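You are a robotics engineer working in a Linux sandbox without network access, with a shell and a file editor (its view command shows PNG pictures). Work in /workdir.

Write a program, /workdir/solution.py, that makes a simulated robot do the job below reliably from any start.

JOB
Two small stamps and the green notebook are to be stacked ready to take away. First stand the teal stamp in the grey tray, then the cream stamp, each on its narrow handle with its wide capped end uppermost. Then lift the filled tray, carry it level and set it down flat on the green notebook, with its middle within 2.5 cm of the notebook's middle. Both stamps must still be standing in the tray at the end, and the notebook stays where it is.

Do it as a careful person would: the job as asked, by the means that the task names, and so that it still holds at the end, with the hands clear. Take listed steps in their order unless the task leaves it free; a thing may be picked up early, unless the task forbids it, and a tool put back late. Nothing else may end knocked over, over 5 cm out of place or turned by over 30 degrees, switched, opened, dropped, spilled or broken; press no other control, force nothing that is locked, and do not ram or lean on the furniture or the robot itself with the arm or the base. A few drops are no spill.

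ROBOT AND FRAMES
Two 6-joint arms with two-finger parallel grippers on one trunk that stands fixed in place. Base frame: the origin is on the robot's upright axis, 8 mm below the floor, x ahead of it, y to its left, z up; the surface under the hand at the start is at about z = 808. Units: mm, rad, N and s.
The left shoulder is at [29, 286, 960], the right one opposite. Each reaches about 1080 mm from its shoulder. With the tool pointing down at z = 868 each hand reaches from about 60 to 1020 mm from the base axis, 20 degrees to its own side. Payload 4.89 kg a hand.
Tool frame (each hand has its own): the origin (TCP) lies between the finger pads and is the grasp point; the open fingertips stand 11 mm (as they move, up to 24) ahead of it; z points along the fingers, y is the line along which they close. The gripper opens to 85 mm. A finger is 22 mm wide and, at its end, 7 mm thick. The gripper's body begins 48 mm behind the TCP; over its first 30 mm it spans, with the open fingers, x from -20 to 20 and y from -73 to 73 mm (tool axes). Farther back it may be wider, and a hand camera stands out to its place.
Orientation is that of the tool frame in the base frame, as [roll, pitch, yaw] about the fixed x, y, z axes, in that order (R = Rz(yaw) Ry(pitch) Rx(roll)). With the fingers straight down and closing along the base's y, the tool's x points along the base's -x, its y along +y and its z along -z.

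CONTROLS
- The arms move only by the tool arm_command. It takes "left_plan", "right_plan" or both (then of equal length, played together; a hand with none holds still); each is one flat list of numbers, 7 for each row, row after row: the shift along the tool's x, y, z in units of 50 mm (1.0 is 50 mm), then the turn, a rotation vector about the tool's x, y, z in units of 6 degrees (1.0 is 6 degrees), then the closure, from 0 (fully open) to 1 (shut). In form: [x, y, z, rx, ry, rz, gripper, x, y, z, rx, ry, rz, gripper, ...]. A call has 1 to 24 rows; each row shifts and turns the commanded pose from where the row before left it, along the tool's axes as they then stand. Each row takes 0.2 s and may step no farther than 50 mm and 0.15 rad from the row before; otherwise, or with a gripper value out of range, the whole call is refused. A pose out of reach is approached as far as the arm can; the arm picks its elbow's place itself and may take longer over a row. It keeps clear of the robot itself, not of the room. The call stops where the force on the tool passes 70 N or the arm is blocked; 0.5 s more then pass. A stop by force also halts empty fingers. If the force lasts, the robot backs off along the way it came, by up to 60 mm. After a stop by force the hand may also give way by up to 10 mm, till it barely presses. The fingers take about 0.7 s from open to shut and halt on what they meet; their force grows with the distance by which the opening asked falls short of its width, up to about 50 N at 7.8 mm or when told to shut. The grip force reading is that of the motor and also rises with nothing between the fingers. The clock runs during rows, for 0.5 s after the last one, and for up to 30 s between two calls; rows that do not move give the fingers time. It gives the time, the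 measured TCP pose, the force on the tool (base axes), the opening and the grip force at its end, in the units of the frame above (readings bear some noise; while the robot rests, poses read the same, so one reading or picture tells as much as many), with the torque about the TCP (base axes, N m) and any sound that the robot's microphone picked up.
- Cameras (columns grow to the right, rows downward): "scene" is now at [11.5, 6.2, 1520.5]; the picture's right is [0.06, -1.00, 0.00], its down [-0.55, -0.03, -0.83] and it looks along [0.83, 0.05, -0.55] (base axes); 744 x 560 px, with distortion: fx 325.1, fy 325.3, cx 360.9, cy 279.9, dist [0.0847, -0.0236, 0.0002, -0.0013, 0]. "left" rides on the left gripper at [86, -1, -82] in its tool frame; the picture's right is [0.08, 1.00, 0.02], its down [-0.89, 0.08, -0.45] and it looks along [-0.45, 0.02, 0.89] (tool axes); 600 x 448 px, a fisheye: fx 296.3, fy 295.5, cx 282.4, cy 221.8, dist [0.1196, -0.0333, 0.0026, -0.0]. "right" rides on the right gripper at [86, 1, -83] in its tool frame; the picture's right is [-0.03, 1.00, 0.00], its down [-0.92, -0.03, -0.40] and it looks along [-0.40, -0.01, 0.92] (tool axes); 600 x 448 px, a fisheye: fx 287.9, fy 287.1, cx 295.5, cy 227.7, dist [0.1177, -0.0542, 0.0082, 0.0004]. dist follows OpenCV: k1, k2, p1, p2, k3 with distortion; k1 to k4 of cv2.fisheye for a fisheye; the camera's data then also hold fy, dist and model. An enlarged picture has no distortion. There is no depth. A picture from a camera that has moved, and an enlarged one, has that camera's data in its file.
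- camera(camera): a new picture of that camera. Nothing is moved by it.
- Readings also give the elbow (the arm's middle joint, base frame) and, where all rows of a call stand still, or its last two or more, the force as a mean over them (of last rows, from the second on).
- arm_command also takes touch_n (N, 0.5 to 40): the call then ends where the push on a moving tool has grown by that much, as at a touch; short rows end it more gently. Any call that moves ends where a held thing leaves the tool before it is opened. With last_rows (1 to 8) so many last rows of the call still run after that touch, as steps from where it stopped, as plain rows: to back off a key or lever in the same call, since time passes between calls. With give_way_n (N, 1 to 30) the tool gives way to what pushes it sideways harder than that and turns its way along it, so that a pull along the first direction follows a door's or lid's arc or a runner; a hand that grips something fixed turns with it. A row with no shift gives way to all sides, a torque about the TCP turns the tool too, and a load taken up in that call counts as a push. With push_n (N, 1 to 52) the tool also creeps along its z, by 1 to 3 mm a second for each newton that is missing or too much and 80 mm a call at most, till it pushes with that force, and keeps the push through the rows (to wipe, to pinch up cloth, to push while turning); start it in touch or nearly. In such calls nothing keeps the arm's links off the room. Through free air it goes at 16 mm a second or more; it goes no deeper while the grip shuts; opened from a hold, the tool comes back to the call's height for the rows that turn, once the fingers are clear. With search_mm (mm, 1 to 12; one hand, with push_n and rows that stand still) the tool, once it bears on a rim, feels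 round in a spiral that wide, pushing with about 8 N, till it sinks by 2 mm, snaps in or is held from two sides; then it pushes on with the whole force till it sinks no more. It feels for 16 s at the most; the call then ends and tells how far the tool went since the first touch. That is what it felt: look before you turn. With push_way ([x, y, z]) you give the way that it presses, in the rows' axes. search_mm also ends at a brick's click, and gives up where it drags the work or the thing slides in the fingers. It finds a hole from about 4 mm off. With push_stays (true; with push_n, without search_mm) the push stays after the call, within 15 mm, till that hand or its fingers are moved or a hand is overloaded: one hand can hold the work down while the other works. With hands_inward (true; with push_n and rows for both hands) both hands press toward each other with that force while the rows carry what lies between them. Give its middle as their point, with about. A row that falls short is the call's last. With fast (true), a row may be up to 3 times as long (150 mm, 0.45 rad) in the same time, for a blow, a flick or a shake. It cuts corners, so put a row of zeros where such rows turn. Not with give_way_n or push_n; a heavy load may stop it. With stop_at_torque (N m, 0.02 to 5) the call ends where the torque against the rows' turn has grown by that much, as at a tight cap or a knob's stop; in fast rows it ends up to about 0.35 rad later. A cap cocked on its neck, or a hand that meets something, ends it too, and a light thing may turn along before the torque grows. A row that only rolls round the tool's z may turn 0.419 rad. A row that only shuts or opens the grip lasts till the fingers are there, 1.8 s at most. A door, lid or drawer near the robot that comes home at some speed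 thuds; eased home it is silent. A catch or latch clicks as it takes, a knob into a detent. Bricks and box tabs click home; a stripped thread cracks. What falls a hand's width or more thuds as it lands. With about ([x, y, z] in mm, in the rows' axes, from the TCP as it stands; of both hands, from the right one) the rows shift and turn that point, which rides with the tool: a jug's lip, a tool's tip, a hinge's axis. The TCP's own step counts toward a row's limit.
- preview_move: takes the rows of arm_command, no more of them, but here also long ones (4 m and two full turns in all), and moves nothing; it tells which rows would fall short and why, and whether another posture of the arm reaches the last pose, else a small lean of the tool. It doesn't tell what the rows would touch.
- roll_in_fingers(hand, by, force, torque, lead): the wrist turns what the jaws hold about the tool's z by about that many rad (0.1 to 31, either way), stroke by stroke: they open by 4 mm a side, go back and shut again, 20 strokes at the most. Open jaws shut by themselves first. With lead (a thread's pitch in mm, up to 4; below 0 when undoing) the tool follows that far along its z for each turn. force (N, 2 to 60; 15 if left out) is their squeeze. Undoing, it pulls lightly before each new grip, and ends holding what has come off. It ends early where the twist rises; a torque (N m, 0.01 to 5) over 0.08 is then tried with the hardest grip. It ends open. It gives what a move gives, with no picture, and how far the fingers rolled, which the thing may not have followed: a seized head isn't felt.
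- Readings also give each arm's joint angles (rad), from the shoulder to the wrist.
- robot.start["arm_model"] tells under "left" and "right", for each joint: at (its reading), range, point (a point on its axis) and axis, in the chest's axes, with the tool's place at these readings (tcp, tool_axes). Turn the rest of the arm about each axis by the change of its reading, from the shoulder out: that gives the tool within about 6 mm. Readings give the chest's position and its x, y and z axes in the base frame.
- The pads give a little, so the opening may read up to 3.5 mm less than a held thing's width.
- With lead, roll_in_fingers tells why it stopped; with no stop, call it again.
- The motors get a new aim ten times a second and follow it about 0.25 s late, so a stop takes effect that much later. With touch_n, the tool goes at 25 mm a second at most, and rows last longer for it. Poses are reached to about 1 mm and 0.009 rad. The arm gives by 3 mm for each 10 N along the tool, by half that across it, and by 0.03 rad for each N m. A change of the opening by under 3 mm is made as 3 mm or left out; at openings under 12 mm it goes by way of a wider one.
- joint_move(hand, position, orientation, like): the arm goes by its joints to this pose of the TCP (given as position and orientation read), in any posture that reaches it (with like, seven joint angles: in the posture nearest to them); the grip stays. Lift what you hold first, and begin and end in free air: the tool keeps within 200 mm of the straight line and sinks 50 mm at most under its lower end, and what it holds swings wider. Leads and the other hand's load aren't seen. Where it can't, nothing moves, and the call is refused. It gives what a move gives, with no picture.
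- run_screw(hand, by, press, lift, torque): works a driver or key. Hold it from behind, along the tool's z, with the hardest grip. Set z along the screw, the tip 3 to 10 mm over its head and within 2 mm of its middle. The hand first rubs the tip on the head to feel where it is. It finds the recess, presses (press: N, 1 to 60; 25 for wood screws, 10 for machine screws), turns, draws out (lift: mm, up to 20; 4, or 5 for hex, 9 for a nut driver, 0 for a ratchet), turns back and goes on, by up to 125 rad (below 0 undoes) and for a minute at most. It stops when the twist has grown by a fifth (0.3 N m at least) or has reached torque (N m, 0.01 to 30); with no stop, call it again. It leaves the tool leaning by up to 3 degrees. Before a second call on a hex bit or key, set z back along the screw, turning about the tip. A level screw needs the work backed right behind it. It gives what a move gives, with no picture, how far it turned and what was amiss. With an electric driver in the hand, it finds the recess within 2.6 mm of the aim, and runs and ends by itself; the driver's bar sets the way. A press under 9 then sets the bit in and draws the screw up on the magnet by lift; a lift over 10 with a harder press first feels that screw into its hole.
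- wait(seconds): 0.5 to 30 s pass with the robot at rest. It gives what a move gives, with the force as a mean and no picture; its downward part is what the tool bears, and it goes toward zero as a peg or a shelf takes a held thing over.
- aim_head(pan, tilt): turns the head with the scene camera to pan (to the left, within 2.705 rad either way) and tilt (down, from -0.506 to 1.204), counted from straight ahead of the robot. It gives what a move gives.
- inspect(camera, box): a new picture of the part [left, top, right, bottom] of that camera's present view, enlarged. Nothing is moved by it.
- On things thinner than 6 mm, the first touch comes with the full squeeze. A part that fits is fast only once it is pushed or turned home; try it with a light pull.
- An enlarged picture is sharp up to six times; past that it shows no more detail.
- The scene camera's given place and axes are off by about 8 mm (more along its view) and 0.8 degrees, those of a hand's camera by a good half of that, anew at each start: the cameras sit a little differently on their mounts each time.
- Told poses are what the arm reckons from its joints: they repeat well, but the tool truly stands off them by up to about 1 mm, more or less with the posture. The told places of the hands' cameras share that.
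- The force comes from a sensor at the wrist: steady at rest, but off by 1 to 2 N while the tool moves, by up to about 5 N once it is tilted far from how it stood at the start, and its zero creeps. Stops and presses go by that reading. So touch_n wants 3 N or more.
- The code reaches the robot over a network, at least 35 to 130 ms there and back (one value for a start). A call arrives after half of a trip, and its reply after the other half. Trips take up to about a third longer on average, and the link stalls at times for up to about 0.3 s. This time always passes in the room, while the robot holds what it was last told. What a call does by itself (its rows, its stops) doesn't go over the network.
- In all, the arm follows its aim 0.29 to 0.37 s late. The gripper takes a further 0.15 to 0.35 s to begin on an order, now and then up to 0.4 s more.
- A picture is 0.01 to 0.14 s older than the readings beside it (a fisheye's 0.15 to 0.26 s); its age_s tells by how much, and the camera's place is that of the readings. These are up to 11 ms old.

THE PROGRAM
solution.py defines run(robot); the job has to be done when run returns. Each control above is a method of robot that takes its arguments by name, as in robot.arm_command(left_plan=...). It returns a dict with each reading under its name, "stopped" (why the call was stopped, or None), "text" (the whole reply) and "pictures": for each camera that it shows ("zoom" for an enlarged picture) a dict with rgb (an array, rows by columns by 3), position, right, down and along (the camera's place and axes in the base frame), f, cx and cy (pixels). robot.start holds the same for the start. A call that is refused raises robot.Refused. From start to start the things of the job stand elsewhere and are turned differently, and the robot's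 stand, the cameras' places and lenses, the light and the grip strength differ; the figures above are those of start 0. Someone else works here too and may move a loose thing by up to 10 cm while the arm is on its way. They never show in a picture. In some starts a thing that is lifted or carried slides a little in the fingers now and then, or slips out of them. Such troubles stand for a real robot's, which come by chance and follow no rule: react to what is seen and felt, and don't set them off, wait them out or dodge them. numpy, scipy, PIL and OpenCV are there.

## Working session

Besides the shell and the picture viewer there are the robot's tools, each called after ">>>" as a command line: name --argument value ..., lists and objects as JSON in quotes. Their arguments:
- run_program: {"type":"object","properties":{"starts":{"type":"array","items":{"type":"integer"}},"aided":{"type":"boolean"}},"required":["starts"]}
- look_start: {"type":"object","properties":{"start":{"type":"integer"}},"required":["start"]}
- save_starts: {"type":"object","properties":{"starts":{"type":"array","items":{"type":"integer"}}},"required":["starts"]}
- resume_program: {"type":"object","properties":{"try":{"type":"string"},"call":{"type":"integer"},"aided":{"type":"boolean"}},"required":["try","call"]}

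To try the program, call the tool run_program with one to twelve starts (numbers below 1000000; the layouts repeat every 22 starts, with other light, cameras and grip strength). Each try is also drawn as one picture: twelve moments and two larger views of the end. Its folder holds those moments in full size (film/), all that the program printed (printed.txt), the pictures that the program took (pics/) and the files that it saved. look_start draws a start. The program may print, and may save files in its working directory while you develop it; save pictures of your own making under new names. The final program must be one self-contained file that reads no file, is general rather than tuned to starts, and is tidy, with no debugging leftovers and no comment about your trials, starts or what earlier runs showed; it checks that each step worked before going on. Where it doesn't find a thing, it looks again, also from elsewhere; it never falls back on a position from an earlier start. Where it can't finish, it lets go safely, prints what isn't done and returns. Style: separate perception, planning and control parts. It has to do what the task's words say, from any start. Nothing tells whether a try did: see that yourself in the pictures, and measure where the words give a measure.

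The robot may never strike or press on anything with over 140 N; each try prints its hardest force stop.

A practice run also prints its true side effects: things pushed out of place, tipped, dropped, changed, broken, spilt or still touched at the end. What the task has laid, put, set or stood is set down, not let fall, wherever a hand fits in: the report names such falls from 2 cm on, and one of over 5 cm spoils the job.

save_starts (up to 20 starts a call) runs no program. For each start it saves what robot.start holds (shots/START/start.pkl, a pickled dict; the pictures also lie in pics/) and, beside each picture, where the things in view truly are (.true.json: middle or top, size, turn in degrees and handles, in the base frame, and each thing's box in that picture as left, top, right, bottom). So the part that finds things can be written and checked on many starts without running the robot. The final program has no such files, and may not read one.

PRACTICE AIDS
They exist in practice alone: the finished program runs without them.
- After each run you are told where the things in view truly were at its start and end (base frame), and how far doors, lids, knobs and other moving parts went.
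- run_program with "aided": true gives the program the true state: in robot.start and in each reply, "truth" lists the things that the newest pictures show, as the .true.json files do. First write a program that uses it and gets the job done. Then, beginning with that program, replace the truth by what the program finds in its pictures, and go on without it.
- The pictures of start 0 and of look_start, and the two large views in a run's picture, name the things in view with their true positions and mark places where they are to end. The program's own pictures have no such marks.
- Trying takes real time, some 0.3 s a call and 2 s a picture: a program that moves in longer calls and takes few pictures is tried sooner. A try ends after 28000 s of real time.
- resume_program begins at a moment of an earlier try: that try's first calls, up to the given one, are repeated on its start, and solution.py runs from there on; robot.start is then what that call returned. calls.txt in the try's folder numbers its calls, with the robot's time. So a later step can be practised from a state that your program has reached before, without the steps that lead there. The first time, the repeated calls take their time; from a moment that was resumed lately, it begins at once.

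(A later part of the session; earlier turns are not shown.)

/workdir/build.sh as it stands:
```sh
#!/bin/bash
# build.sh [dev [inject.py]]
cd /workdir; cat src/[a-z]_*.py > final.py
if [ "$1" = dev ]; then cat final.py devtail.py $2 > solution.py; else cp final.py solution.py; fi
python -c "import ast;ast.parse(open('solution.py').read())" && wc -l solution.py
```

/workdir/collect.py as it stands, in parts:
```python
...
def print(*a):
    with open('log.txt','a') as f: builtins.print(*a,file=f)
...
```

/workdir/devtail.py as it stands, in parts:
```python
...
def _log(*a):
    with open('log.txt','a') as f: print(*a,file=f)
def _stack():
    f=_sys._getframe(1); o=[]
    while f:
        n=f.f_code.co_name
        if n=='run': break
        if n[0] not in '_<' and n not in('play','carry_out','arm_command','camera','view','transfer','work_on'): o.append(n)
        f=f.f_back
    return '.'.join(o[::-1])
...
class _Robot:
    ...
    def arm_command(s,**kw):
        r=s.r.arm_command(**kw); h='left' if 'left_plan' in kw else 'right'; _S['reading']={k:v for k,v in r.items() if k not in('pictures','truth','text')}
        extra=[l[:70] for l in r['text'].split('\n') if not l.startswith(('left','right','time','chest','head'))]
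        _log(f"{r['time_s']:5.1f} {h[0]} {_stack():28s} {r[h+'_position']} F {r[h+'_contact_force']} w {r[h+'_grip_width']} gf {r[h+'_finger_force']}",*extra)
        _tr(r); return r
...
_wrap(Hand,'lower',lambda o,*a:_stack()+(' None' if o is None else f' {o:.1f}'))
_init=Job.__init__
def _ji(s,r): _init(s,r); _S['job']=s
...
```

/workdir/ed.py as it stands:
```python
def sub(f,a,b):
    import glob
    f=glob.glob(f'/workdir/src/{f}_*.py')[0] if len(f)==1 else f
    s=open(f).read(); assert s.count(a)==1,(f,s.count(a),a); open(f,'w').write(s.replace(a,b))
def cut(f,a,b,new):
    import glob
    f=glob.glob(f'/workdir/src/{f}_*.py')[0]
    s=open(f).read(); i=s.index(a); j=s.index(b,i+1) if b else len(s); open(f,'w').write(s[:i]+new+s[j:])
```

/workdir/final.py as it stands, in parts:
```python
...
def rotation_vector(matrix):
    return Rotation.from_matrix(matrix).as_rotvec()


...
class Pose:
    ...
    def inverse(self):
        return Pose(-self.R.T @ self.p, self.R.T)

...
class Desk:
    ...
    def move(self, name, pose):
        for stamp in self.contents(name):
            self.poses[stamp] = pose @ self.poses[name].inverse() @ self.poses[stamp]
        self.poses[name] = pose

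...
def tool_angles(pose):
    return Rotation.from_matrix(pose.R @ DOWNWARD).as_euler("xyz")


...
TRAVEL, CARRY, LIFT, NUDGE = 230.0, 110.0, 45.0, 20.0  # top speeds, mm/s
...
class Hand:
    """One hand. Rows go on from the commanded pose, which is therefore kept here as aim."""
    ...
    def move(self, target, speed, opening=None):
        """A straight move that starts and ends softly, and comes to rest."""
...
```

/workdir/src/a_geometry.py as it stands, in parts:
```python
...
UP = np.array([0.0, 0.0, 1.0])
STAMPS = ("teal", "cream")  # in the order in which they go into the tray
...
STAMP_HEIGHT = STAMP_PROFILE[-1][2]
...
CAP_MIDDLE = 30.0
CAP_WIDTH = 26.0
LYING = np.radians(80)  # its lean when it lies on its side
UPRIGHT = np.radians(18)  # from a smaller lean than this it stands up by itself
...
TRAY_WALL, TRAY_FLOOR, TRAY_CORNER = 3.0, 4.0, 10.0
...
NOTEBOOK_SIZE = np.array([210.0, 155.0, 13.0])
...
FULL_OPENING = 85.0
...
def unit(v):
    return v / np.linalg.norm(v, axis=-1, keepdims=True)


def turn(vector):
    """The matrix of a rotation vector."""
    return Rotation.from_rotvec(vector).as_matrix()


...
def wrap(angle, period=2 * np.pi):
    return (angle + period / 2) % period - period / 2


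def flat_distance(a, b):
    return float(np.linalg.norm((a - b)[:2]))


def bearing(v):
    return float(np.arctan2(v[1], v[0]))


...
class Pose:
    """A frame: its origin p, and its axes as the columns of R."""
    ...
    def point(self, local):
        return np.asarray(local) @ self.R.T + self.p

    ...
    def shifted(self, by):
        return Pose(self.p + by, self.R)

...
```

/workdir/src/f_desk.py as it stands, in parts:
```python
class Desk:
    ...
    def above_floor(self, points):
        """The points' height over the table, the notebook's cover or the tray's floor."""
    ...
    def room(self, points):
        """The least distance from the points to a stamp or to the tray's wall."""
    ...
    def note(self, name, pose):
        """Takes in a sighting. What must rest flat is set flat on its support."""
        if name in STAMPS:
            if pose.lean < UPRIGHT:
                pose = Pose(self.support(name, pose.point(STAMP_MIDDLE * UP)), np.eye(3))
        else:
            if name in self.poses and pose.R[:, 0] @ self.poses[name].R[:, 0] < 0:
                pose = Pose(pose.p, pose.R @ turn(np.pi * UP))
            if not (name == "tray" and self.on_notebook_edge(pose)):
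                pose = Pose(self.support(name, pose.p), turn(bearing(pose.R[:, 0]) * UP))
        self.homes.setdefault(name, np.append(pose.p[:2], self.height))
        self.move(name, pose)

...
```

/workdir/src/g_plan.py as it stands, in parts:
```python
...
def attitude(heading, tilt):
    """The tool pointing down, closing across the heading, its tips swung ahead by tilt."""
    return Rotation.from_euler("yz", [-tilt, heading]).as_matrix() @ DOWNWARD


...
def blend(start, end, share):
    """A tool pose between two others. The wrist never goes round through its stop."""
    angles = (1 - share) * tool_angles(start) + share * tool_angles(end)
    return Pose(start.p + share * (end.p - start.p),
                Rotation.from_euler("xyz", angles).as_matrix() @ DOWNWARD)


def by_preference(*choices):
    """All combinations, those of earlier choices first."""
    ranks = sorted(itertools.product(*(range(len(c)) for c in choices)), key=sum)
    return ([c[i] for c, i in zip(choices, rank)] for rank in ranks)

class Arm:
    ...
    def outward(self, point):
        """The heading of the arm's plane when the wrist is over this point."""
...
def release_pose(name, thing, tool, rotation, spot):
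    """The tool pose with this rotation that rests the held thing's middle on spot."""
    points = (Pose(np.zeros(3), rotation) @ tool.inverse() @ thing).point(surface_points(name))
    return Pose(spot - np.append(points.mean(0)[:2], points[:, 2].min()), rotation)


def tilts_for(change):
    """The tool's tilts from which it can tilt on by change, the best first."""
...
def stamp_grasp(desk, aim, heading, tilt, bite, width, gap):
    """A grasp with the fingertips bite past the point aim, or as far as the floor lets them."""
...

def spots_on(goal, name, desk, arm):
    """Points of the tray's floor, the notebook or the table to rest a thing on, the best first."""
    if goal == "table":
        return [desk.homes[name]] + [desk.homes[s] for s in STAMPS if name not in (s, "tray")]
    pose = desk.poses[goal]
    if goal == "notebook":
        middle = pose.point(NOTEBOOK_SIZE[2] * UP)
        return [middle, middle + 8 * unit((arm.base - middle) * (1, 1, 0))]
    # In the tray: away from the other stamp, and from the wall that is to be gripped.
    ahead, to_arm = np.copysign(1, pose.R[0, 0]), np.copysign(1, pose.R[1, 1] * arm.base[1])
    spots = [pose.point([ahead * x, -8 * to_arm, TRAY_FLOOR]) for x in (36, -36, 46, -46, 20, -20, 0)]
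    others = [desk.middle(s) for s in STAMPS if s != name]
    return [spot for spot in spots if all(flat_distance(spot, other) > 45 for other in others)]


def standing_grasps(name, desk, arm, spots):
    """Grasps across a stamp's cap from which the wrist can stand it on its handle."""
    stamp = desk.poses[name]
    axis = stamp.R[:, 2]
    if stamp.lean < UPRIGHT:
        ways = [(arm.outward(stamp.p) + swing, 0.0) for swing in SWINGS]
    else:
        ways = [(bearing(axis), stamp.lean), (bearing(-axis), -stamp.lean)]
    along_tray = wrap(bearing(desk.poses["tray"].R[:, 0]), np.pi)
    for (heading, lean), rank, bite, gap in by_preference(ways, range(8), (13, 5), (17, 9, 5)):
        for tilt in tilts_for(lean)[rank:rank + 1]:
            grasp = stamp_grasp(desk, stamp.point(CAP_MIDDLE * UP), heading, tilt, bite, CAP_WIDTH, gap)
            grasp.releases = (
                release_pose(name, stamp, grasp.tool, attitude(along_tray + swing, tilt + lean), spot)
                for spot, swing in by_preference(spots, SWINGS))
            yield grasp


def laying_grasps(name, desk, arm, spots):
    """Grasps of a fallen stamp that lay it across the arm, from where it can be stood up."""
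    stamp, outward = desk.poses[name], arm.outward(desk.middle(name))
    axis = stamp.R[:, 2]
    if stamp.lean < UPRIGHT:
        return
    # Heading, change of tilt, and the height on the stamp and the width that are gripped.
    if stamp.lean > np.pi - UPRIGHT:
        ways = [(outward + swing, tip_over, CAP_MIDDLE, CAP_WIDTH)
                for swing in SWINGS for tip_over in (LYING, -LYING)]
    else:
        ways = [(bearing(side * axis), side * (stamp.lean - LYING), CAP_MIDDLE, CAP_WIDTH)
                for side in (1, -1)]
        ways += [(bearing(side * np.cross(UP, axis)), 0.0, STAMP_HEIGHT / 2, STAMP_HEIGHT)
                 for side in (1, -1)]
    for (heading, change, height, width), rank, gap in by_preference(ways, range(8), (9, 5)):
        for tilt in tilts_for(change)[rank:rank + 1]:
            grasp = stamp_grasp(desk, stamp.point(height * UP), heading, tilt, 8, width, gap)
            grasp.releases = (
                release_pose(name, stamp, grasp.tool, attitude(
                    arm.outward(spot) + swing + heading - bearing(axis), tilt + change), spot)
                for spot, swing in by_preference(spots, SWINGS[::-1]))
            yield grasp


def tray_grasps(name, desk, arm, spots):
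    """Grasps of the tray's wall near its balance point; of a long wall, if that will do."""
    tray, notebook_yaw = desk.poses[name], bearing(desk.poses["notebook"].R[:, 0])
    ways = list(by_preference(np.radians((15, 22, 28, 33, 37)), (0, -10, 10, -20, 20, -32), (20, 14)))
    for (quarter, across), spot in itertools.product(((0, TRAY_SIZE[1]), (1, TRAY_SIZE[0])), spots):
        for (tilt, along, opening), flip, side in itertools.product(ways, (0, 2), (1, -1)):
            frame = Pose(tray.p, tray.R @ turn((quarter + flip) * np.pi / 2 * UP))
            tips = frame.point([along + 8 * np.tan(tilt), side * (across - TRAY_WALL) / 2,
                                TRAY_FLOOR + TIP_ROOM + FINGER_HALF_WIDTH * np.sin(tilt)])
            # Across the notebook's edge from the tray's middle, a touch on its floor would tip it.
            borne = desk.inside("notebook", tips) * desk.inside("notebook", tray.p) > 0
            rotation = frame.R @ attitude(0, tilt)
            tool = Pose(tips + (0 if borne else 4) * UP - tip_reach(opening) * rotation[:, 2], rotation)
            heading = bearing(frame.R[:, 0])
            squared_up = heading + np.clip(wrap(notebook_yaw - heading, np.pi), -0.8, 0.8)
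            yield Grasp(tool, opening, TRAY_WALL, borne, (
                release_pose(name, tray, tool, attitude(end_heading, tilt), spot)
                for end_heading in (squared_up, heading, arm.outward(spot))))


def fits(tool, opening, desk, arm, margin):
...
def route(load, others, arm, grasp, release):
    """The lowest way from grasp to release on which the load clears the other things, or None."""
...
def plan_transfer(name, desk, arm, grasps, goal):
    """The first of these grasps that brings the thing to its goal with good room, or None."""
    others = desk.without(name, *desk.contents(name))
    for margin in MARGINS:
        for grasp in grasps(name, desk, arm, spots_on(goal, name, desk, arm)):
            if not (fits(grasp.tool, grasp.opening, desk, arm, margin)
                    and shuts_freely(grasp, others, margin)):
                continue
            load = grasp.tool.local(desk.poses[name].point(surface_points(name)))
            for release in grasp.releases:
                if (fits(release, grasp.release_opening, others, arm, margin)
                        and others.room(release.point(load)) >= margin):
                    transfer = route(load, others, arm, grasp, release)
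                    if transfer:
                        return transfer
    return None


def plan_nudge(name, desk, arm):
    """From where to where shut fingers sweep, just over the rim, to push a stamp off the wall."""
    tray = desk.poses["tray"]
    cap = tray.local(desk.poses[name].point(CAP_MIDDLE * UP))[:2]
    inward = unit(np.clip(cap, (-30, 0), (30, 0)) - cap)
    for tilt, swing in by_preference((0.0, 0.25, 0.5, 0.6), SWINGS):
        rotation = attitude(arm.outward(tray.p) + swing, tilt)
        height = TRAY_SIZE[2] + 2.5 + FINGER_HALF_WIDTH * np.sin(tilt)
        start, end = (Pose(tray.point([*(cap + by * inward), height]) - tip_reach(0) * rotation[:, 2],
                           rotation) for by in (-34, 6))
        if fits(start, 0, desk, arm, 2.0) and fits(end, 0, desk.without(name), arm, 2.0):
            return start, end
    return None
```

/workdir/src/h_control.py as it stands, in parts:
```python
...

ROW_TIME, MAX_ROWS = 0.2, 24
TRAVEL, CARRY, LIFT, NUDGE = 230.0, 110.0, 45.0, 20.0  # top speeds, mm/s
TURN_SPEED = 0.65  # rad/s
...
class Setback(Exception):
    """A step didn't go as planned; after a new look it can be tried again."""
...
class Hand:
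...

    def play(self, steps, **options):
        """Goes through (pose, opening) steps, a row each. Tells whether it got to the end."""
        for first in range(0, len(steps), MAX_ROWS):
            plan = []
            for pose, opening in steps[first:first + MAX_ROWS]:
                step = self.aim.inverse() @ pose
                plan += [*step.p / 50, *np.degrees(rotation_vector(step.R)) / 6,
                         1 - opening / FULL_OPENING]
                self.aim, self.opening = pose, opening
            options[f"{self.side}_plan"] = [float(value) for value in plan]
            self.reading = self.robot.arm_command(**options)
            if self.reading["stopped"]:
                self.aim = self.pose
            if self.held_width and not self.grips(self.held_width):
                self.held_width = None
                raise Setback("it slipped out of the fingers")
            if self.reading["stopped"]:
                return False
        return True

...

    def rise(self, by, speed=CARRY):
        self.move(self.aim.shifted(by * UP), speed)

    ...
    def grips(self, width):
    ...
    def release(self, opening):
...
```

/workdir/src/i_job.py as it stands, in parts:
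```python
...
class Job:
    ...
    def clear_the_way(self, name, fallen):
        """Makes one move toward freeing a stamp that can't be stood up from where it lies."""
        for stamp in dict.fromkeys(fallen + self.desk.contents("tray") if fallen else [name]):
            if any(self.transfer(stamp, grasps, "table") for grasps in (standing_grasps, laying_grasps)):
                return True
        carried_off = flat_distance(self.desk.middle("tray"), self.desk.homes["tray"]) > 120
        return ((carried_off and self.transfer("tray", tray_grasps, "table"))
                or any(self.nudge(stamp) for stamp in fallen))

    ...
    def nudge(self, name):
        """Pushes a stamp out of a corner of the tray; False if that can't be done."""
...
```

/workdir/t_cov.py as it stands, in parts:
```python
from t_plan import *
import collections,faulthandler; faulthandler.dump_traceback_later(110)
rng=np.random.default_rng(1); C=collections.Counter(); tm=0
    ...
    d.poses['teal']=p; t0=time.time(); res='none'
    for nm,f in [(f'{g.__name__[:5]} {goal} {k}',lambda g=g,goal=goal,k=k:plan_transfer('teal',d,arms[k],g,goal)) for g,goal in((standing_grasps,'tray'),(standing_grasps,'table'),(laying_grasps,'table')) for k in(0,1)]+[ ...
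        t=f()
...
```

```bash
cd /workdir && cat > story.sh <<'E'
#!/bin/bash
# story.sh run [from-pattern]: condensed log
awk -v pat="${2:-tray_grasps}" '$0~pat{f=1} !f{next} /TRUE/{p=$0; next} /PLAN.*NONE/{next} /PLAN|nudge.move|left the tool|LOWER|SHIFT|blocked|fell short|short|FIND.*NONE|GLANCE.* s(0\.[0-5]|-)/ || (/stopped/ && !/force on the tool changed/){if(p){gsub(/\| notebook.*/,"",p); print p}; p=""; print}' runs/$1/log.txt | sed -E 's/ +/ /g; s/\([0-9.]+s\)//; s/PLAN_TRANSFER/PLAN/; s/clear_the_way/ctw/' | cut -c1-200
E
chmod +x story.sh; ./story.sh 014_start55; echo; echo =====; ./story.sh 014_start59
```

```text
 PLAN tray tray_grasps notebook 420 [826, 341, 837] [0, 15, 23] o20 room 7.1 lift 34 -> [835, 131, 850] [0, 15, 68] 
 LOWER pick -2.7 
 TRUE teal [891, 293, 823] y40 t91 | cream [854, 265, 826] y21 t94 | tray [861, 235, 825] y-51 t8 
 PLAN tray tray_grasps table 420 [887, 198, 859] [-7, 11, 41] o20 room 8.0 lift 32 -> [898, 292, 841] [0, 15, 85] 
 LOWER pick None 
 TRUE teal [828, 362, 831] y87 t84 | cream [824, 316, 832] y94 t87 | tray [850, 301, 827] y-5 t0 
 LOWER set_down 12.6 
 TRUE teal [833, 363, 821] y93 t87 | cream [842, 333, 823] y-111 t84 | tray [850, 301, 821] y-5 t4 
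 PLAN tray tray_grasps table 420 [800, 302, 843] [-1, 11, 85] o20 room 8.5 lift 33 -> [804, 283, 837] [0, 15, 106] 
 TRUE teal [830, 362, 823] y87 t95 | cream [823, 332, 823] y-88 t97 | tray [848, 300, 823] y-5 t10 
 LOWER pick -7.4 
 TRUE teal [810, 351, 822] y114 t87 | cream [815, 321, 821] y-75 t87 | tray [850, 300, 816] y16 t1 
 LOWER set_down -1.3 
 TRUE teal [810, 351, 819] y114 t87 | cream [815, 321, 819] y-75 t87 | tray [849, 300, 814] y16 t0 
205.8 l ctw.nudge.move [764.9, 357.7, 903.0] F [0.1, 0.1, 0.0] w 0.0 gf 57.6
 LOWER ctw.nudge None 
213.6 l ctw.nudge.move [802.0, 342.7, 853.0] F [-0.6, -0.1, -0.1] w 0.0 gf 58.4
 TRUE teal [831, 345, 819] y108 t87 | cream [823, 317, 819] y-77 t86 | tray [857, 298, 814] y16 t0 
225.2 l ctw.nudge.move [780.9, 355.2, 905.5] F [0.9, 0.1, 0.4] w 0.0 gf 57.3
 LOWER ctw.nudge None 
233.0 l ctw.nudge.move [816.5, 338.0, 855.4] F [-0.7, 0.2, 3.1] w 0.0 gf 61.3
 TRUE teal [848, 345, 819] y116 t85 | cream [837, 319, 819] y-81 t85 | tray [869, 302, 814] y15 t0 
244.8 l ctw.nudge.move [792.9, 354.7, 905.3] F [0.2, 0.3, 2.2] w 0.0 gf 57.4
 LOWER ctw.nudge None 
252.5 l ctw.nudge.move [829.6, 341.1, 856.8] F [-1.5, 0.0, 4.9] w 0.0 gf 57.6
 TRUE teal [854, 346, 819] y119 t86 | cream [839, 317, 819] y-88 t85 | tray [869, 302, 814] y15 t0 
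264.6 l ctw.nudge.move [805.5, 354.9, 904.7] F [-0.2, -0.2, 1.3] w 0.0 gf 57.5
 LOWER ctw.nudge None 
272.4 l ctw.nudge.move [841.2, 337.6, 855.8] F [-1.0, 0.0, 3.8] w 0.0 gf 58.0
 TRUE teal [868, 345, 819] y123 t87 | cream [851, 318, 819] y-104 t80 | tray [879, 306, 814] y14 t0 
283.9 l ctw.nudge.move [818.0, 346.3, 905.2] F [0.1, 0.5, 1.3] w 0.0 gf 57.1
 LOWER ctw.nudge None 
291.7 l ctw.nudge.move [857.2, 336.7, 855.1] F [-0.5, -0.3, 3.4] w 0.0 gf 57.4
 TRUE teal [887, 344, 819] y114 t86 | cream [866, 319, 819] y-110 t83 | tray [892, 310, 814] y12 t0 
303.5 l ctw.nudge.move [829.8, 333.6, 903.9] F [0.7, 0.2, 2.2] w 0.0 gf 57.9
 LOWER ctw.nudge None 
311.3 l ctw.nudge.move [869.1, 341.2, 854.1] F [-0.2, 1.1, 4.2] w 0.0 gf 57.5
 TRUE teal [898, 346, 819] y117 t87 | cream [879, 315, 819] y-123 t87 | tray [899, 311, 814] y9 t0 
327.1 l ctw.nudge.move [842.0, 330.4, 904.5] F [1.6, 0.5, 1.3] w 0.0 gf 57.8
 LOWER ctw.nudge None 
334.9 l ctw.nudge.move [880.6, 337.0, 854.8] F [-0.4, -0.1, 3.4] w 0.0 gf 57.7
 TRUE teal [907, 349, 819] y117 t87 | cream [892, 314, 819] y-143 t86 | tray [905, 313, 814] y7 t0 
 PLAN cream laying_grasps table 420 [888, 312, 836] [0, 15, 39] o45.3 room 2.9 lift 37 -> [632, -106, 831] [0, 15, -31] 
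 LOWER ctw.pick -3.6 
 TRUE teal [907, 349, 819] y117 t87 | cream [640, -113, 816] y150 t87 | tray [905, 313, 814] y7 t0 
 LOWER ctw.set_down -0.3 
 TRUE teal [907, 349, 819] y117 t87 | cream [640, -113, 815] y150 t86 | tray [905, 313, 814] y7 t0 
 PLAN teal standing_grasps tray 420 [888, 334, 838] [0, 35, 37] o44.0 room 7.9 lift 29 -> [888, 333, 851] [0, -49, -105] 
 LOWER pick None 
 TRUE teal [892, 349, 824] y-88 t3 | cream [640, -113, 815] y150 t86 | tray [905, 313, 814] y7 t0 
 LOWER set_down -0.1 
 TRUE teal [892, 348, 823] y-88 t0 | cream [640, -113, 815] y150 t86 | tray [905, 313, 814] y7 t0 
 PLAN cream standing_grasps tray 420 [646, -93, 831] [0, -45, 70] o60.0 room 17.0 lift 39 -> [900, 281, 848] [0, 31, -82] 
 LOWER pick -3.8 
 PLAN cream standing_grasps tray 420 [652, -90, 829] [0, -55, 60] o60.0 room 17.0 lift 40 -> [900, 284, 853] [0, 31, -82] 
 LOWER pick -5.4 
 TRUE teal [892, 348, 823] y-88 t0 | cream [901, 275, 824] y7 t1 | tray [905, 313, 814] y7 t0 
 LOWER set_down -2.4 
 TRUE teal [892, 348, 823] y-88 t0 | cream [901, 275, 823] y7 t0 | tray [905, 313, 814] y7 t0 
 PLAN tray tray_grasps notebook 420 [952, 322, 837] [0, 15, -82] o20 room 7.1 lift 34 -> [927, 134, 850] [0, 15, -74] 
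 LOWER pick -2.7 
 TRUE teal [863, 150, 858] y-80 t0 | cream [882, 79, 858] y15 t0 | tray [881, 117, 849] y16 t0 
 GLANCE set_down.confirm notebook [881, 118, 811] L0 s0.56 v0.35 err [-3, 0, 1] T0 
 TRUE teal [863, 150, 836] y-80 t0 | cream [882, 79, 836] y15 t0 | tray [881, 117, 827] y16 t0 
 LOWER set_down -0.4 

=====
 PLAN tray tray_grasps notebook 420 [679, 110, 828] [0, 28, -16] o20 room 7.1 lift 34 -> [1002, 57, 841] [0, 28, -16] 
 TRUE teal [737, 35, 815] y-82 t0 | cream [666, 55, 815] y-53 t0 | tray [703, 52, 806] y-107 t0 
 LOWER pick -1.8 
 TRUE teal [737, 35, 816] y-82 t0 | cream [666, 55, 816] y-53 t0 | tray [703, 52, 807] y-107 t0 
 PLAN tray tray_grasps notebook 420 [680, 110, 828] [0, 28, -17] o20 room 7.1 lift 34 -> [980, 46, 841] [0, 28, -17] 
 TRUE teal [737, 35, 815] y-82 t0 | cream [666, 55, 815] y-53 t0 | tray [703, 52, 806] y-107 t0 
 LOWER pick -1.8 
 TRUE teal [737, 35, 816] y-82 t0 | cream [666, 55, 816] y-53 t0 | tray [704, 52, 807] y-107 t0 
133.2 l move [679.3, 109.8, 861.4] F [-0.5, 0.6, 0.1] w 0.0 gf 72.1 stopped in row 7 (left hand): the held thing left the tool; the comman
 TRUE teal [735, 22, 816] y-75 t0 | cream [697, 24, 812] y82 t87 | tray [705, 57, 807] y-106 t0 
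 FIND review.spot cream NONE 
 PLAN teal standing_grasps table 420 [735, 22, 848] [0, 0, 2] o60.0 room 11.9 lift 38 -> [599, -90, 844] [0, 0, -16] 
 LOWER ctw.pick None 
 TRUE teal [599, -90, 812] y-93 t0 | cream [697, 24, 812] y82 t87 | tray [705, 57, 807] y-106 t0 
 LOWER ctw.set_down 0.5 
 FIND review.spot cream NONE 
190.9 l ctw.nudge.move [700.7, -11.2, 892.9] F [-0.9, -0.3, 0.0] w 0.0 gf 72.5
 LOWER ctw.nudge None 
198.8 l ctw.nudge.move [712.0, 26.6, 843.7] F [-1.0, -1.1, 1.2] w 0.0 gf 72.4
 TRUE teal [599, -90, 812] y-93 t0 | cream [702, 44, 812] y84 t86 | tray [708, 73, 807] y-101 t0 
 PLAN cream laying_grasps table 420 [704, 48, 827] [0, 15, -96] o45.3 room 2.0 lift 39 -> [588, -187, 824] [0, 15, -38] 
 GLANCE ctw.pick.confirm cream [701, 41, 812] L91 s0.37 v1.00 err [-1, -3, 0] T86 
 TRUE teal [599, -90, 812] y-93 t0 | cream [702, 44, 811] y84 t86 | tray [708, 73, 806] y-101 t0 
 LOWER ctw.pick -3.2 
 TRUE teal [599, -90, 812] y-93 t0 | cream [702, 44, 812] y84 t86 | tray [708, 73, 807] y-101 t0 
 GLANCE ctw.pick.confirm cream [703, 37, 812] L91 s0.22 v0.66 err [1, -7, 0] T86 
 PLAN cream laying_grasps table 420 [704, 49, 827] [0, 20, -95] o53.3 room 2.1 lift 39 -> [587, -186, 824] [0, 20, -38] 
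 GLANCE ctw.pick.confirm cream [701, 42, 812] L92 s0.42 v1.00 err [-1, -2, 0] T86 
 TRUE teal [599, -90, 812] y-93 t0 | cream [702, 44, 811] y84 t86 | tray [708, 73, 806] y-101 t0 
 LOWER ctw.pick -4.5 
 TRUE teal [599, -90, 812] y-93 t0 | cream [702, 44, 812] y84 t86 | tray [708, 73, 807] y-101 t0 
 GLANCE ctw.pick.confirm cream [701, 43, 812] L92 s0.51 v0.83 err [-1, -1, 0] T86 
 TRUE teal [599, -90, 812] y-93 t0 | cream [701, 43, 811] y86 t86 | tray [711, 72, 806] y-101 t0 
253.9 l ctw.move [704.0, 48.8, 837.0] F [0.6, 0.6, -0.6] w 35.6 gf 53.8 stopped in row 4 (left hand): the held thing left the tool; the comman
 TRUE teal [599, -90, 812] y-93 t0 | cream [702, 42, 811] y86 t86 | tray [711, 72, 806] y-101 t0 
 LOWER withdraw -11.9 
 TRUE teal [599, -90, 812] y-93 t0 | cream [701, 42, 812] y86 t86 | tray [711, 72, 807] y-101 t0 
 FIND review.spot cream NONE 
 PLAN cream laying_grasps table 420 [705, 53, 827] [0, 30, -94] o53.3 room 2.3 lift 40 -> [583, -183, 825] [0, 30, -38] 
 GLANCE ctw.pick.confirm cream [701, 40, 810] L86 s0.37 v1.00 err [0, -2, -2] T86 
 TRUE teal [599, -90, 812] y-93 t0 | cream [702, 42, 811] y86 t86 | tray [711, 72, 806] y-101 t0 
 LOWER ctw.pick -4.3 
 TRUE teal [599, -90, 812] y-93 t0 | cream [702, 42, 812] y86 t86 | tray [711, 72, 807] y-101 t0 
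290.0 l ctw.pick.grip.set_fingers [704.5, 52.0, 825.2] F [0.4, 0.6, 2.2] w 35.6 gf 53.6 stopped in row 4 (left hand): the held thing left the tool; the comman
 TRUE teal [599, -90, 812] y-93 t0 | cream [590, -191, 808] y143 t86 | tray [714, 72, 807] y-101 t0 
 LOWER ctw.set_down -3.2 
 PLAN teal standing_grasps tray 420 [597, -88, 836] [0, 15, -33] o60.0 room 17.0 lift 34 -> [745, 58, 840] [0, 15, -11] 
 LOWER pick None 
 TRUE teal [748, 58, 816] y-72 t0 | cream [590, -191, 808] y143 t86 | tray [714, 71, 807] y-101 t0 
 LOWER set_down 0.7 
 PLAN cream standing_grasps tray 420 [607, -168, 820] [0, -55, 53] o60.0 room 17.0 lift 41 -> [668, 73, 845] [0, 31, -11] 
 LOWER pick -4.5 
 TRUE teal [748, 58, 816] y-72 t0 | cream [676, 71, 816] y80 t0 | tray [714, 71, 807] y-101 t0 
 LOWER set_down 0.7 
 PLAN tray tray_grasps notebook 420 [686, 127, 828] [0, 22, -11] o20 room 7.1 lift 34 -> [976, 43, 841] [0, 22, -11] 
 TRUE teal [748, 58, 815] y-72 t0 | cream [676, 71, 815] y80 t0 | tray [714, 71, 806] y-101 t0 
 LOWER pick -2.1 
 TRUE teal [1037, -24, 829] y-71 t0 | cream [965, -12, 829] y80 t0 | tray [1004, -11, 820] y-101 t0 
 LOWER set_down 0.2 
```

```bash
cd /workdir && awk '/PLAN_TRANSFER cream standing_grasps tray 420 \[646/{f=1} f' runs/014_start55/log.txt | head -22 | cut -c1-170; python - <<'E'
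from ed import *
sub('f','self.homes.setdefault(name, np.append(pose.p[:2], self.height))','self.homes.setdefault(name, Pose(np.append(pose.p[:2], self.height), pose.R))')
sub('i','self.desk.homes["tray"]) > 120','self.desk.homes["tray"].p) > 120')
cut('g','def spots_on(','def standing_grasps','''def spots_on(goal, name, desk, arm):
    """Frames on the tray's floor, the notebook or the table to rest a thing at, the best first."""
    if goal == "table":
        return [desk.homes[name]] + [desk.homes[s] for s in STAMPS if name not in (s, "tray")]
    pose = desk.poses[goal]
    if goal == "notebook":
        middle = pose.shifted(NOTEBOOK_SIZE[2] * UP)
        return [middle, middle.shifted(8 * unit((arm.base - middle.p) * (1, 1, 0)))]
    # In the tray: away from the other stamp, and from the wall that is to be gripped.
    ahead, to_arm = np.copysign(1, pose.R[0, 0]), np.copysign(1, pose.R[1, 1] * arm.base[1])
    spots = [pose.shifted(pose.R @ [ahead * x, -8 * to_arm, TRAY_FLOOR])
             for x in (36, -36, 46, -46, 20, -20, 0)]
    others = [desk.middle(s) for s in STAMPS if s != name]
    return [spot for spot in spots if all(flat_distance(spot.p, other) > 45 for other in others)]


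''')
sub('g','return Pose(spot - np.append(','return Pose(spot.p - np.append(')
sub('g','''    tray, notebook_yaw = desk.poses[name], bearing(desk.poses["notebook"].R[:, 0])
''','''    tray = desk.poses[name]
''')
sub('g','wrap(notebook_yaw - heading, np.pi)','wrap(bearing(spot.R[:, 0]) - heading, np.pi)')
sub('g','heading, arm.outward(spot))))','heading, arm.outward(spot.p))))')
cut('g','    # Heading, change of tilt, and the height','def tray_grasps','''    # Heading, change of tilt, and the height on the stamp and the width that are gripped.
    if stamp.lean > np.pi - UPRIGHT:
        ways = [(outward + swing, tip_over, CAP_MIDDLE, CAP_WIDTH)
                for swing in SWINGS for tip_over in (LYING, -LYING)]
    else:
        ways = [(bearing(side * axis), side * (stamp.lean - LYING), CAP_MIDDLE - 4, CAP_WIDTH)
                for side in (1, -1)]
        ways += [(bearing(side * np.cross(UP, axis)), 0.0, STAMP_HEIGHT / 2, STAMP_HEIGHT)
                 for side in (1, -1)]
    for way, rank, gap, aside in by_preference(ways, range(8), (9, 5), (0, 5, -5)):
        heading, change, height, width = way
        aim = stamp.point(height * UP) + aside * turn(heading * UP)[:, 0]
        for tilt in tilts_for(change)[rank:rank + 1]:
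            grasp = stamp_grasp(desk, aim, heading, tilt, 8, width, gap)
            grasp.releases = (
                release_pose(name, stamp, grasp.tool, attitude(
                    arm.outward(spot.p) + swing + heading - bearing(axis), tilt + change), spot)
                for spot, swing in by_preference(spots, SWINGS[::-1]))
            yield grasp


''')
cut('g','            for release in grasp.releases:','def plan_nudge','''            for release in grasp.releases:
                resting = release.point(load)
                if (fits(release, grasp.release_opening, others, arm, margin)
                        and others.room(resting) >= margin and others.above_floor(resting).min() > -3):
                    transfer = route(load, others, arm, grasp, release)
                    if transfer:
                        return transfer
    return None


''')
s=open('t_cov.py').read().replace("Pose(d.homes['cream'],","Pose(d.homes['cream'].p,").replace("Pose(d.homes['tray'],","Pose(d.homes['tray'].p,").replace('later(110)','later(380)'); open('t_cov.py','w').write(s)
E
./build.sh dev inj.py; (OMP_NUM_THREADS=1 timeout 400 python t_cov.py 120 2>&1 | tail -30)
```

```text
      PLAN_TRANSFER cream standing_grasps tray 420 [646, -93, 831] [0, -45, 70] o60.0 room 17.0 lift 39 -> [900, 281, 848] [0, 31, -82] (0.0s)
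440.1 l pick.move                    [582.4, -91.4, 881.8] F [-1.2, 0.2, -1.5] w 59.9 gf 0.0
443.8 l pick.move                    [592.0, -58.7, 863.7] F [-3.7, -0.3, 1.7] w 59.9 gf 0.1
      PIC 78
      GLANCE pick.confirm cream [641, -113, 820] L76 s0.93 v0.78 err [1, 0, 5] T86 (0.1s)
446.8 l pick.lower                   [591.6, -56.9, 827.3] F [-3.9, 0.0, 2.6] w 59.9 gf 0.2 stopped in row 11 (left hand): the force on the tool changed by as muc
      LOWER pick -3.8 (0.0s)
448.1 l pick.rise.move               [591.7, -57.1, 828.9] F [-3.4, 0.0, 1.6] w 59.9 gf 0.1
      PIC 79
      GLANCE pick.confirm cream [641, -113, 820] L76 s0.93 v1.00 err [1, 0, 5] T86 (0.1s)
450.4 l pick.grip.set_fingers        [591.7, -57.2, 829.7] F [-2.9, -1.0, 4.0] w 36.4 gf 0.2
452.6 l pick.grip.set_fingers        [591.0, -56.8, 829.9] F [-3.9, 0.2, 4.9] w 19.3 gf 0.0
454.7 l pick.grip.set_fingers        [590.8, -56.5, 829.4] F [-4.5, 0.0, 4.2] w 36.1 gf 0.1
456.8 l pick.grip.set_fingers        [591.2, -56.6, 829.9] F [-5.0, 0.4, 4.7] w 18.8 gf 0.0
458.5 l pick.grip.set_fingers        [591.1, -56.5, 829.6] F [-4.1, 0.3, 4.0] w 32.8 gf 0.1
460.2 l withdraw.rise.move           [591.1, -56.7, 879.2] F [-3.7, 0.4, 1.4] w 32.8 gf 0.0
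465.1 l review.locate.look_at.visit.move [914.9, 263.5, 946.7] F [0.1, -0.4, 0.2] w 32.8 gf 0.1
      PIC 80
467.1 l review.locate.look_at.visit.move [928.0, 362.7, 946.9] F [0.4, 0.0, 0.3] w 32.8 gf 0.1
      PIC 81
      FIND review.locate.spot tray [905, 312, 816] L0 s1.00 v1.00 err [0, -1, 2] T0 (0.1s)
      FIND review.spot teal [892, 347, 825] L1 s0.98 v1.00 err [0, -1, 2] T0 (0.3s)
1361 solution.py
20 nb layin table 0 then [True, False] 6.5 [58.  4. 16.] 79.0 [-29.  -4.   4.]
('nb', 'cleared la 0') 4
('nb', 'cleared st 0') 1
('nb', 'layin table 0 then [True, False]') 6
('nb', 'layin table 0 then [True, True]') 6
('nb', 'layin table 1 then [False, True]') 1
('nb', 'nudge') 22
('start', 'cleared la 0') 3
('start', 'cleared st 0') 2
('start', 'cleared st 1') 1
('start', 'layin table 0 then [True, False]') 9
('start', 'layin table 0 then [True, True]') 17
('start', 'nudge') 40
('start', 'stand tray 0') 8
6.462468147277832
```

```bash
cd /workdir && grep -n -B14 "PLAN_TRANSFER cream standing_grasps tray 420 \[646" runs/014_start55/log.txt | cut -c1-170; ls runs/014_start55; grep -nE " 4[234][0-9]\.[0-9]" runs/014_start55/calls.txt | cut -c1-260 | head -20; grep -n -A28 "PLAN_TRANSFER teal standing_grasps tray 420 \[888" runs/014_start55/log.txt | cut -c1-170
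```

```text
445-      TRUE teal [892, 348, 823] y-88 t0 | cream [640, -113, 815] y150 t86 | tray [905, 313, 814] y7 t0 | notebook [884, 118, 810] y-164 t0
446-421.2 l rise.move                    [888.1, 334.1, 900.1] F [2.8, 1.7, -5.3] w 44.0 gf 0.1
447-424.1 l review.locate.look_at.visit.move [903.7, 348.1, 920.0] F [0.1, 0.7, -3.4] w 44.0 gf 0.0
448-427.6 l review.locate.look_at.visit.move [926.3, 359.2, 943.7] F [0.4, 0.1, 0.0] w 44.0 gf 0.0
449-      PIC 74
450-429.5 l review.locate.look_at.visit.move [902.5, 262.6, 938.8] F [0.2, 0.0, 0.1] w 44.0 gf 0.0
451-      PIC 75
452-      FIND review.locate.spot tray [904, 312, 816] L1 s1.00 v1.00 err [-1, -1, 2] T0 (0.1s)
453-      FIND review.spot teal [891, 347, 826] L1 s0.98 v1.00 err [-1, -1, 3] T0 (0.3s)
454-434.0 l locate.look_at.visit.move    [647.4, -57.8, 900.1] F [-0.2, -0.4, 1.1] w 44.0 gf 0.1
455-      PIC 76
456-435.9 l locate.look_at.visit.move    [572.6, -124.1, 898.9] F [0.1, 0.1, 0.5] w 44.0 gf 0.0
457-      PIC 77
458-      FIND locate.spot cream [638, -113, 820] L76 s0.99 v0.66 err [-2, 0, 5] T86 (0.3s)
459:      PLAN_TRANSFER cream standing_grasps tray 420 [646, -93, 831] [0, -45, 70] o60.0 room 17.0 lift 39 -> [900, 281, 848] [0, 31, -82] (0.0s)
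calls.txt
data.pkl
film
film.png
log.txt
pics
printed.txt
solution.py
231:231 421.2 s arm_command
232:232 424.1 s arm_command
233:233 427.6 s arm_command
234:234 427.7 s camera
235:235 429.5 s arm_command
236:236 429.6 s camera
237:237 434.0 s arm_command
238:238 434.1 s camera
239:239 435.9 s arm_command
240:240 436.0 s camera
241:241 440.1 s arm_command
242:242 443.8 s arm_command
243:243 443.9 s camera
244:244 446.8 s arm_command
245:245 448.1 s arm_command
246:246 448.2 s camera
423:      PLAN_TRANSFER teal standing_grasps tray 420 [888, 334, 838] [0, 35, 37] o44.0 room 7.9 lift 29 -> [888, 333, 851] [0, -49, -105] (0.1s)
424-394.6 l pick.move                    [887.8, 334.5, 888.7] F [2.1, 1.1, -1.7] w 45.1 gf 0.1
425-      PIC 71
426-      GLANCE pick.confirm teal [907, 348, 821] L84 s0.97 v1.00 err [0, -1, 2] T87 (0.1s)
427-398.5 l pick.lower                   [888.2, 334.4, 839.0] F [2.2, 0.6, -2.0] w 45.1 gf 0.0
428-      LOWER pick None (0.0s)
429-      PIC 72
430-      GLANCE pick.confirm teal NONE (0.1s)
431-400.4 l pick.grip.set_fingers        [888.1, 334.4, 839.1] F [2.2, 0.4, -2.1] w 36.1 gf 0.1
432-402.5 l pick.grip.set_fingers        [888.1, 334.4, 839.2] F [2.3, 0.3, -1.9] w 26.0 gf 70.0
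433-404.6 l move                         [887.7, 334.5, 867.8] F [1.8, 0.9, -2.4] w 26.0 gf 70.2
434-      TRUE teal [907, 349, 848] y117 t87 | cream [640, -113, 815] y150 t86 | tray [905, 313, 814] y7 t0 | notebook [884, 118, 810] y-164 t0
435-409.1 l move                         [887.4, 333.9, 874.8] F [-0.3, 0.3, -1.3] w 26.0 gf 70.0
436-      TRUE teal [892, 330, 844] y-10 t45 | cream [640, -113, 815] y150 t86 | tray [905, 313, 814] y7 t0 | notebook [884, 118, 810] y-164 t0
437-413.6 l move                         [888.5, 333.6, 881.8] F [2.5, 1.8, -5.2] w 26.0 gf 69.8
438-      TRUE teal [892, 349, 855] y-88 t3 | cream [640, -113, 815] y150 t86 | tray [905, 313, 814] y7 t0 | notebook [884, 118, 810] y-164 t0
439-      PIC 73
440-      GLANCE set_down.confirm tray [905, 312, 815] L0 s0.99 v0.28 err [0, -1, 1] T0 (0.1s)
441-417.2 l set_down.lower               [888.3, 333.5, 850.4] F [2.7, 2.1, -3.2] w 26.0 gf 69.7 stopped in row 14 (left hand): the force on the tool changed by as muc
442-      TRUE teal [892, 349, 824] y-88 t3 | cream [640, -113, 815] y150 t86 | tray [905, 313, 814] y7 t0 | notebook [884, 118, 810] y-164 t0
443-      LOWER set_down -0.1 (0.0s)
444-419.5 l set_down.release.set_fingers [888.2, 333.4, 850.3] F [2.5, 1.9, -5.0] w 44.0 gf 0.0
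445-      TRUE teal [892, 348, 823] y-88 t0 | cream [640, -113, 815] y150 t86 | tray [905, 313, 814] y7 t0 | notebook [884, 118, 810] y-164 t0
446-421.2 l rise.move                    [888.1, 334.1, 900.1] F [2.8, 1.7, -5.3] w 44.0 gf 0.1
447-424.1 l review.locate.look_at.visit.move [903.7, 348.1, 920.0] F [0.1, 0.7, -3.4] w 44.0 gf 0.0
448-427.6 l review.locate.look_at.visit.move [926.3, 359.2, 943.7] F [0.4, 0.1, 0.0] w 44.0 gf 0.0
449-      PIC 74
450-429.5 l review.locate.look_at.visit.move [902.5, 262.6, 938.8] F [0.2, 0.0, 0.1] w 44.0 gf 0.0
451-      PIC 75
```

```bash
cd /workdir && cp final.py solution.py && cat >> solution.py <<'E'

def run(robot):
    h=Hand(robot,'left') if 'arm_model' in robot.start and 'left' in robot.start.get('pictures',{}) else None
    if h is None:
        h=Hand.__new__(Hand); h.robot,h.side,h.reading,h.held_width=robot,'left',robot.start,None; h.aim,h.opening=h.pose,44.
    print(robot.start['left_joint angles'],np.degrees(tool_angles(h.pose)))
    pl=h.play
    def play(st,**k):
        o=pl(st,**k); e=h.aim.inverse()@h.pose
        print('ERR',np.round(e.p,1),np.round(np.degrees(rotation_vector(e.R)),1),h.reading['stopped'])
        print([l for l in h.reading['text'].split('\n') if not l.startswith(('right_','chest','head','left_con','left_ft','left_gr','left_fi','left_el'))]); return o
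    h.play=play
    h.move(Pose(np.array([928,362.7,947.]),attitude(np.radians(-7),0.2)),TRAVEL)
    h.move(h.aim.shifted([0,-100,0]),TRAVEL)
E
```

```text
(no output)
```

>>> resume_program --try "014_start55" --call 231 --aided true

```text
start 55: the program ran to its end; ended at 429 s after 3 calls; force stops 0; side effects: stamp cream tipped; picture: runs/015_start55/film.png
truly, at the start (base frame, mm): teal stamp middle [627.0, 2.0, 819.0], turned -88.0 degrees; grey stamp tray top [849.0, 298.0, 807.0], turned -68.0 degrees; cream stamp middle [633.0, -108.0, 819.0], turned -85.0 degrees; grey stamp tray middle [849.0, 298.0, 814.0], turned -68.0 degrees; green notebook middle [884.0, 118.0, 810.0], turned -164.0 degrees; cream stamp cap middle [633.0, -108.0, 833.0], turned -85.0 degrees; stamped sheet middle [853.0, -155.0, 804.0], its own corners [[747.0, -57.0, 806.0], [759.0, -269.0, 804.0], [963.0, -255.0, 807.0], [946.0, -41.0, 804.0]], 100% lying open; blank white sheet middle [771.0, 513.0, 804.0], its own corners [[683.0, 606.0, 806.0], [714.0, 399.0, 807.0], [860.0, 420.0, 804.0], [829.0, 628.0, 804.0]], 100% lying open; violet ink pad lid middle [869.0, -374.0, 815.0], turned to -0.0 degrees (shut 0.0, open 178.0); violet ink pad middle [869.0, -375.0, 808.0], turned -119.0 degrees; teal stamp cap middle [627.0, 2.0, 833.0], turned -88.0 degrees; pink stamp middle [957.0, -378.0, 822.0], turned -44.0 degrees; pink stamp cap middle [957.0, -378.0, 809.0], turned -44.0 degrees; red ink pad lid middle [935.0, 483.0, 815.0], turned to -0.0 degrees (shut 0.0, open 178.0); red ink pad middle [935.0, 482.0, 808.0], turned -72.0 degrees
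truly, at the end (base frame, mm): teal stamp middle [892.0, 348.0, 823.0], turned -88.0 degrees; grey stamp tray top [905.0, 313.0, 807.0], turned 7.0 degrees; cream stamp middle [640.0, -113.0, 815.0], turned 150.0 degrees; grey stamp tray middle [905.0, 313.0, 814.0], turned 7.0 degrees; green notebook middle [884.0, 118.0, 810.0], turned -164.0 degrees; teal stamp cap middle [892.0, 348.0, 837.0], turned -88.0 degrees; red ink pad lid middle [935.0, 483.0, 815.0], turned to -0.0 degrees (shut 0.0, open 178.0); red ink pad middle [935.0, 482.0, 808.0], turned -72.0 degrees; blank white sheet middle [771.0, 513.0, 804.0], its own corners [[683.0, 606.0, 806.0], [714.0, 399.0, 807.0], [860.0, 420.0, 804.0], [829.0, 628.0, 804.0]], 100% lying open; sponge middle [1066.0, 531.0, 820.0]; pink duster middle [1269.0, 357.0, 747.0], its own corners [[1266.0, 438.0, 756.0], [1270.0, 305.0, 744.0], [1260.0, 274.0, 732.0], [1247.0, 424.0, 734.0]], 14% lying open; stamped sheet middle [853.0, -155.0, 804.0], its own corners [[747.0, -57.0, 806.0], [759.0, -269.0, 804.0], [963.0, -255.0, 807.0], [946.0, -41.0, 804.0]], 100% lying open
truly, parts that move: violet ink pad lid turns from 0 (shut) to 178 (open) degrees: -0 at the start, -0 to -0 on the way, -0 at the end; red ink pad lid turns from 0 (shut) to 178 (open) degrees: -0 at the start, -0 to -0 on the way, -0 at the end; desk lamp switch slides from 0 (shut) to 2 (open) mm: -0 at the start, -0 to -0 on the way, -0 at the end
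[0.161, 0.974, 0.0, 0.993, 2.086, 2.421, -1.726] [ 3.39565494e-02  4.91024830e+01 -1.05114416e+02]
ERR [-0.3 -4.5  3.9] [-2.4  3.5  5.9] None
['time_s: 424.1', 'left_position: [903.8, 346.6, 919.8]', 'left_orientation: [3.138, -0.389, 2.054]', 'left_joint angles: [0.024, 1.29, 0.0, 0.063, 1.159, 1.909, -1.031]', 'left hand out of reach, approached as far as the arm can: row 11 (row 11: joint 3 at its end (1 is at the shoulder); short by 4.0 mm and 0.07 rad)', "left joints allow a turn about the tool's z of: [1.92, -4.014]"]
ERR [ 2.4 -5.5  2.7] [-1.6  2.3  6.8] None
['time_s: 427.6', 'left_position: [925.5, 357.5, 943.9]', 'left_orientation: [3.093, 0.157, 2.899]', 'left_joint angles: [-0.084, 0.895, 0.0, 0.827, 1.887, 1.566, -0.323]', "left joints allow a turn about the tool's z of: [2.618, -3.316]"]
ERR [14.8 -6.   5.7] [-1.5  2.3  7. ] None
['time_s: 429.3', 'left_position: [914.0, 258.4, 938.5]', 'left_orientation: [3.093, 0.157, 2.897]', 'left_joint angles: [0.037, 0.904, 0.0, 0.824, 1.892, 1.587, -0.204]', "left joints allow a turn about the tool's z of: [2.793, -3.142]"]
```

```bash
cd /workdir && python - <<'E'
from ed import *
cut('h','    def play(self','    def rise(','''    def is_at(self, pose):
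        error = pose.inverse() @ self.pose
        return np.linalg.norm(error.p) < 3.0 and np.linalg.norm(rotation_vector(error.R)) < 0.025

    def play(self, steps, **options):
        """Goes through (pose, opening) steps, a row each. Tells whether it ran unstopped."""
        for first in range(0, len(steps), MAX_ROWS):
            plan, aim = [], self.aim
            for pose, opening in steps[first:first + MAX_ROWS]:
                step, aim = aim.inverse() @ pose, pose
                plan += [*step.p / 50, *np.degrees(rotation_vector(step.R)) / 6,
                         1 - opening / FULL_OPENING]
            options[f"{self.side}_plan"] = [float(value) for value in plan]
            self.reading = self.robot.arm_command(**options)
            stopped = self.reading["stopped"]
            self.aim = aim if self.is_at(aim) and not stopped else self.pose
            self.opening = opening
            if self.held_width and not self.grips(self.held_width):
                self.held_width = None
                raise Setback("it slipped out of the fingers")
            if stopped:
                return False
        return True

    def move(self, target, speed, opening=None):
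        """A straight move, in legs that start and end softly, until the tool is there."""
        opening = self.opening if opening is None else opening
        for _ in range(MAX_LEGS):
            swing = np.linalg.norm(tool_angles(target) - tool_angles(self.aim))
            seconds = np.pi / 2 * max(np.linalg.norm(target.p - self.aim.p) / speed,
                                      swing / TURN_SPEED, ROW_TIME)
            legs = int(np.ceil(seconds / ROW_TIME / (MAX_ROWS - 1)))
            rows = int(np.ceil(seconds / ROW_TIME / legs))
            eased = np.append((1 - np.cos(np.pi * np.arange(1, rows + 1) / rows)) / 2, 1.0)
            if not self.play([(blend(self.aim, target, share / legs), opening) for share in eased]):
                raise Setback(f"the {self.side} arm was stopped on its way")
            if self.is_at(target):
                return
        raise Setback(f"the {self.side} arm fell short")

''')
sub('h','ROW_TIME, MAX_ROWS = 0.2, 24','ROW_TIME, MAX_ROWS, MAX_LEGS = 0.2, 24, 5')
sub('devtail.py',"if not l.startswith(('left','right','time','chest','head'))]","if not l.startswith(('left_','right_','left joints','right joints','time','chest','head'))]")
sub('devtail.py',"_init=Job.__init__","""_isat=Hand.is_at
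def _ia(s,p):
    e=p.inverse()@s.pose; o=_isat(s,p)
    if not s.reading['stopped']: _log('      DEV' if o else '      ASTRAY',_stack(),f"{np.linalg.norm(e.p):.1f} {np.linalg.norm(rotation_vector(e.R)):.4f}")
    return o
Hand.is_at=_ia
_init=Job.__init__""")
E
sed -i 's/|SHIFT|/|SHIFT|ASTRAY|out of reach|/' story.sh
(cat inj1.py; echo "SEED=0; MODES=['drop tray','drop tray','drop tray','tipin teal','drop tray','tipin cream','drop tray','drop tray','drop tray']") > inj.py; ./build.sh dev inj.py
```

```text
1375 solution.py
```

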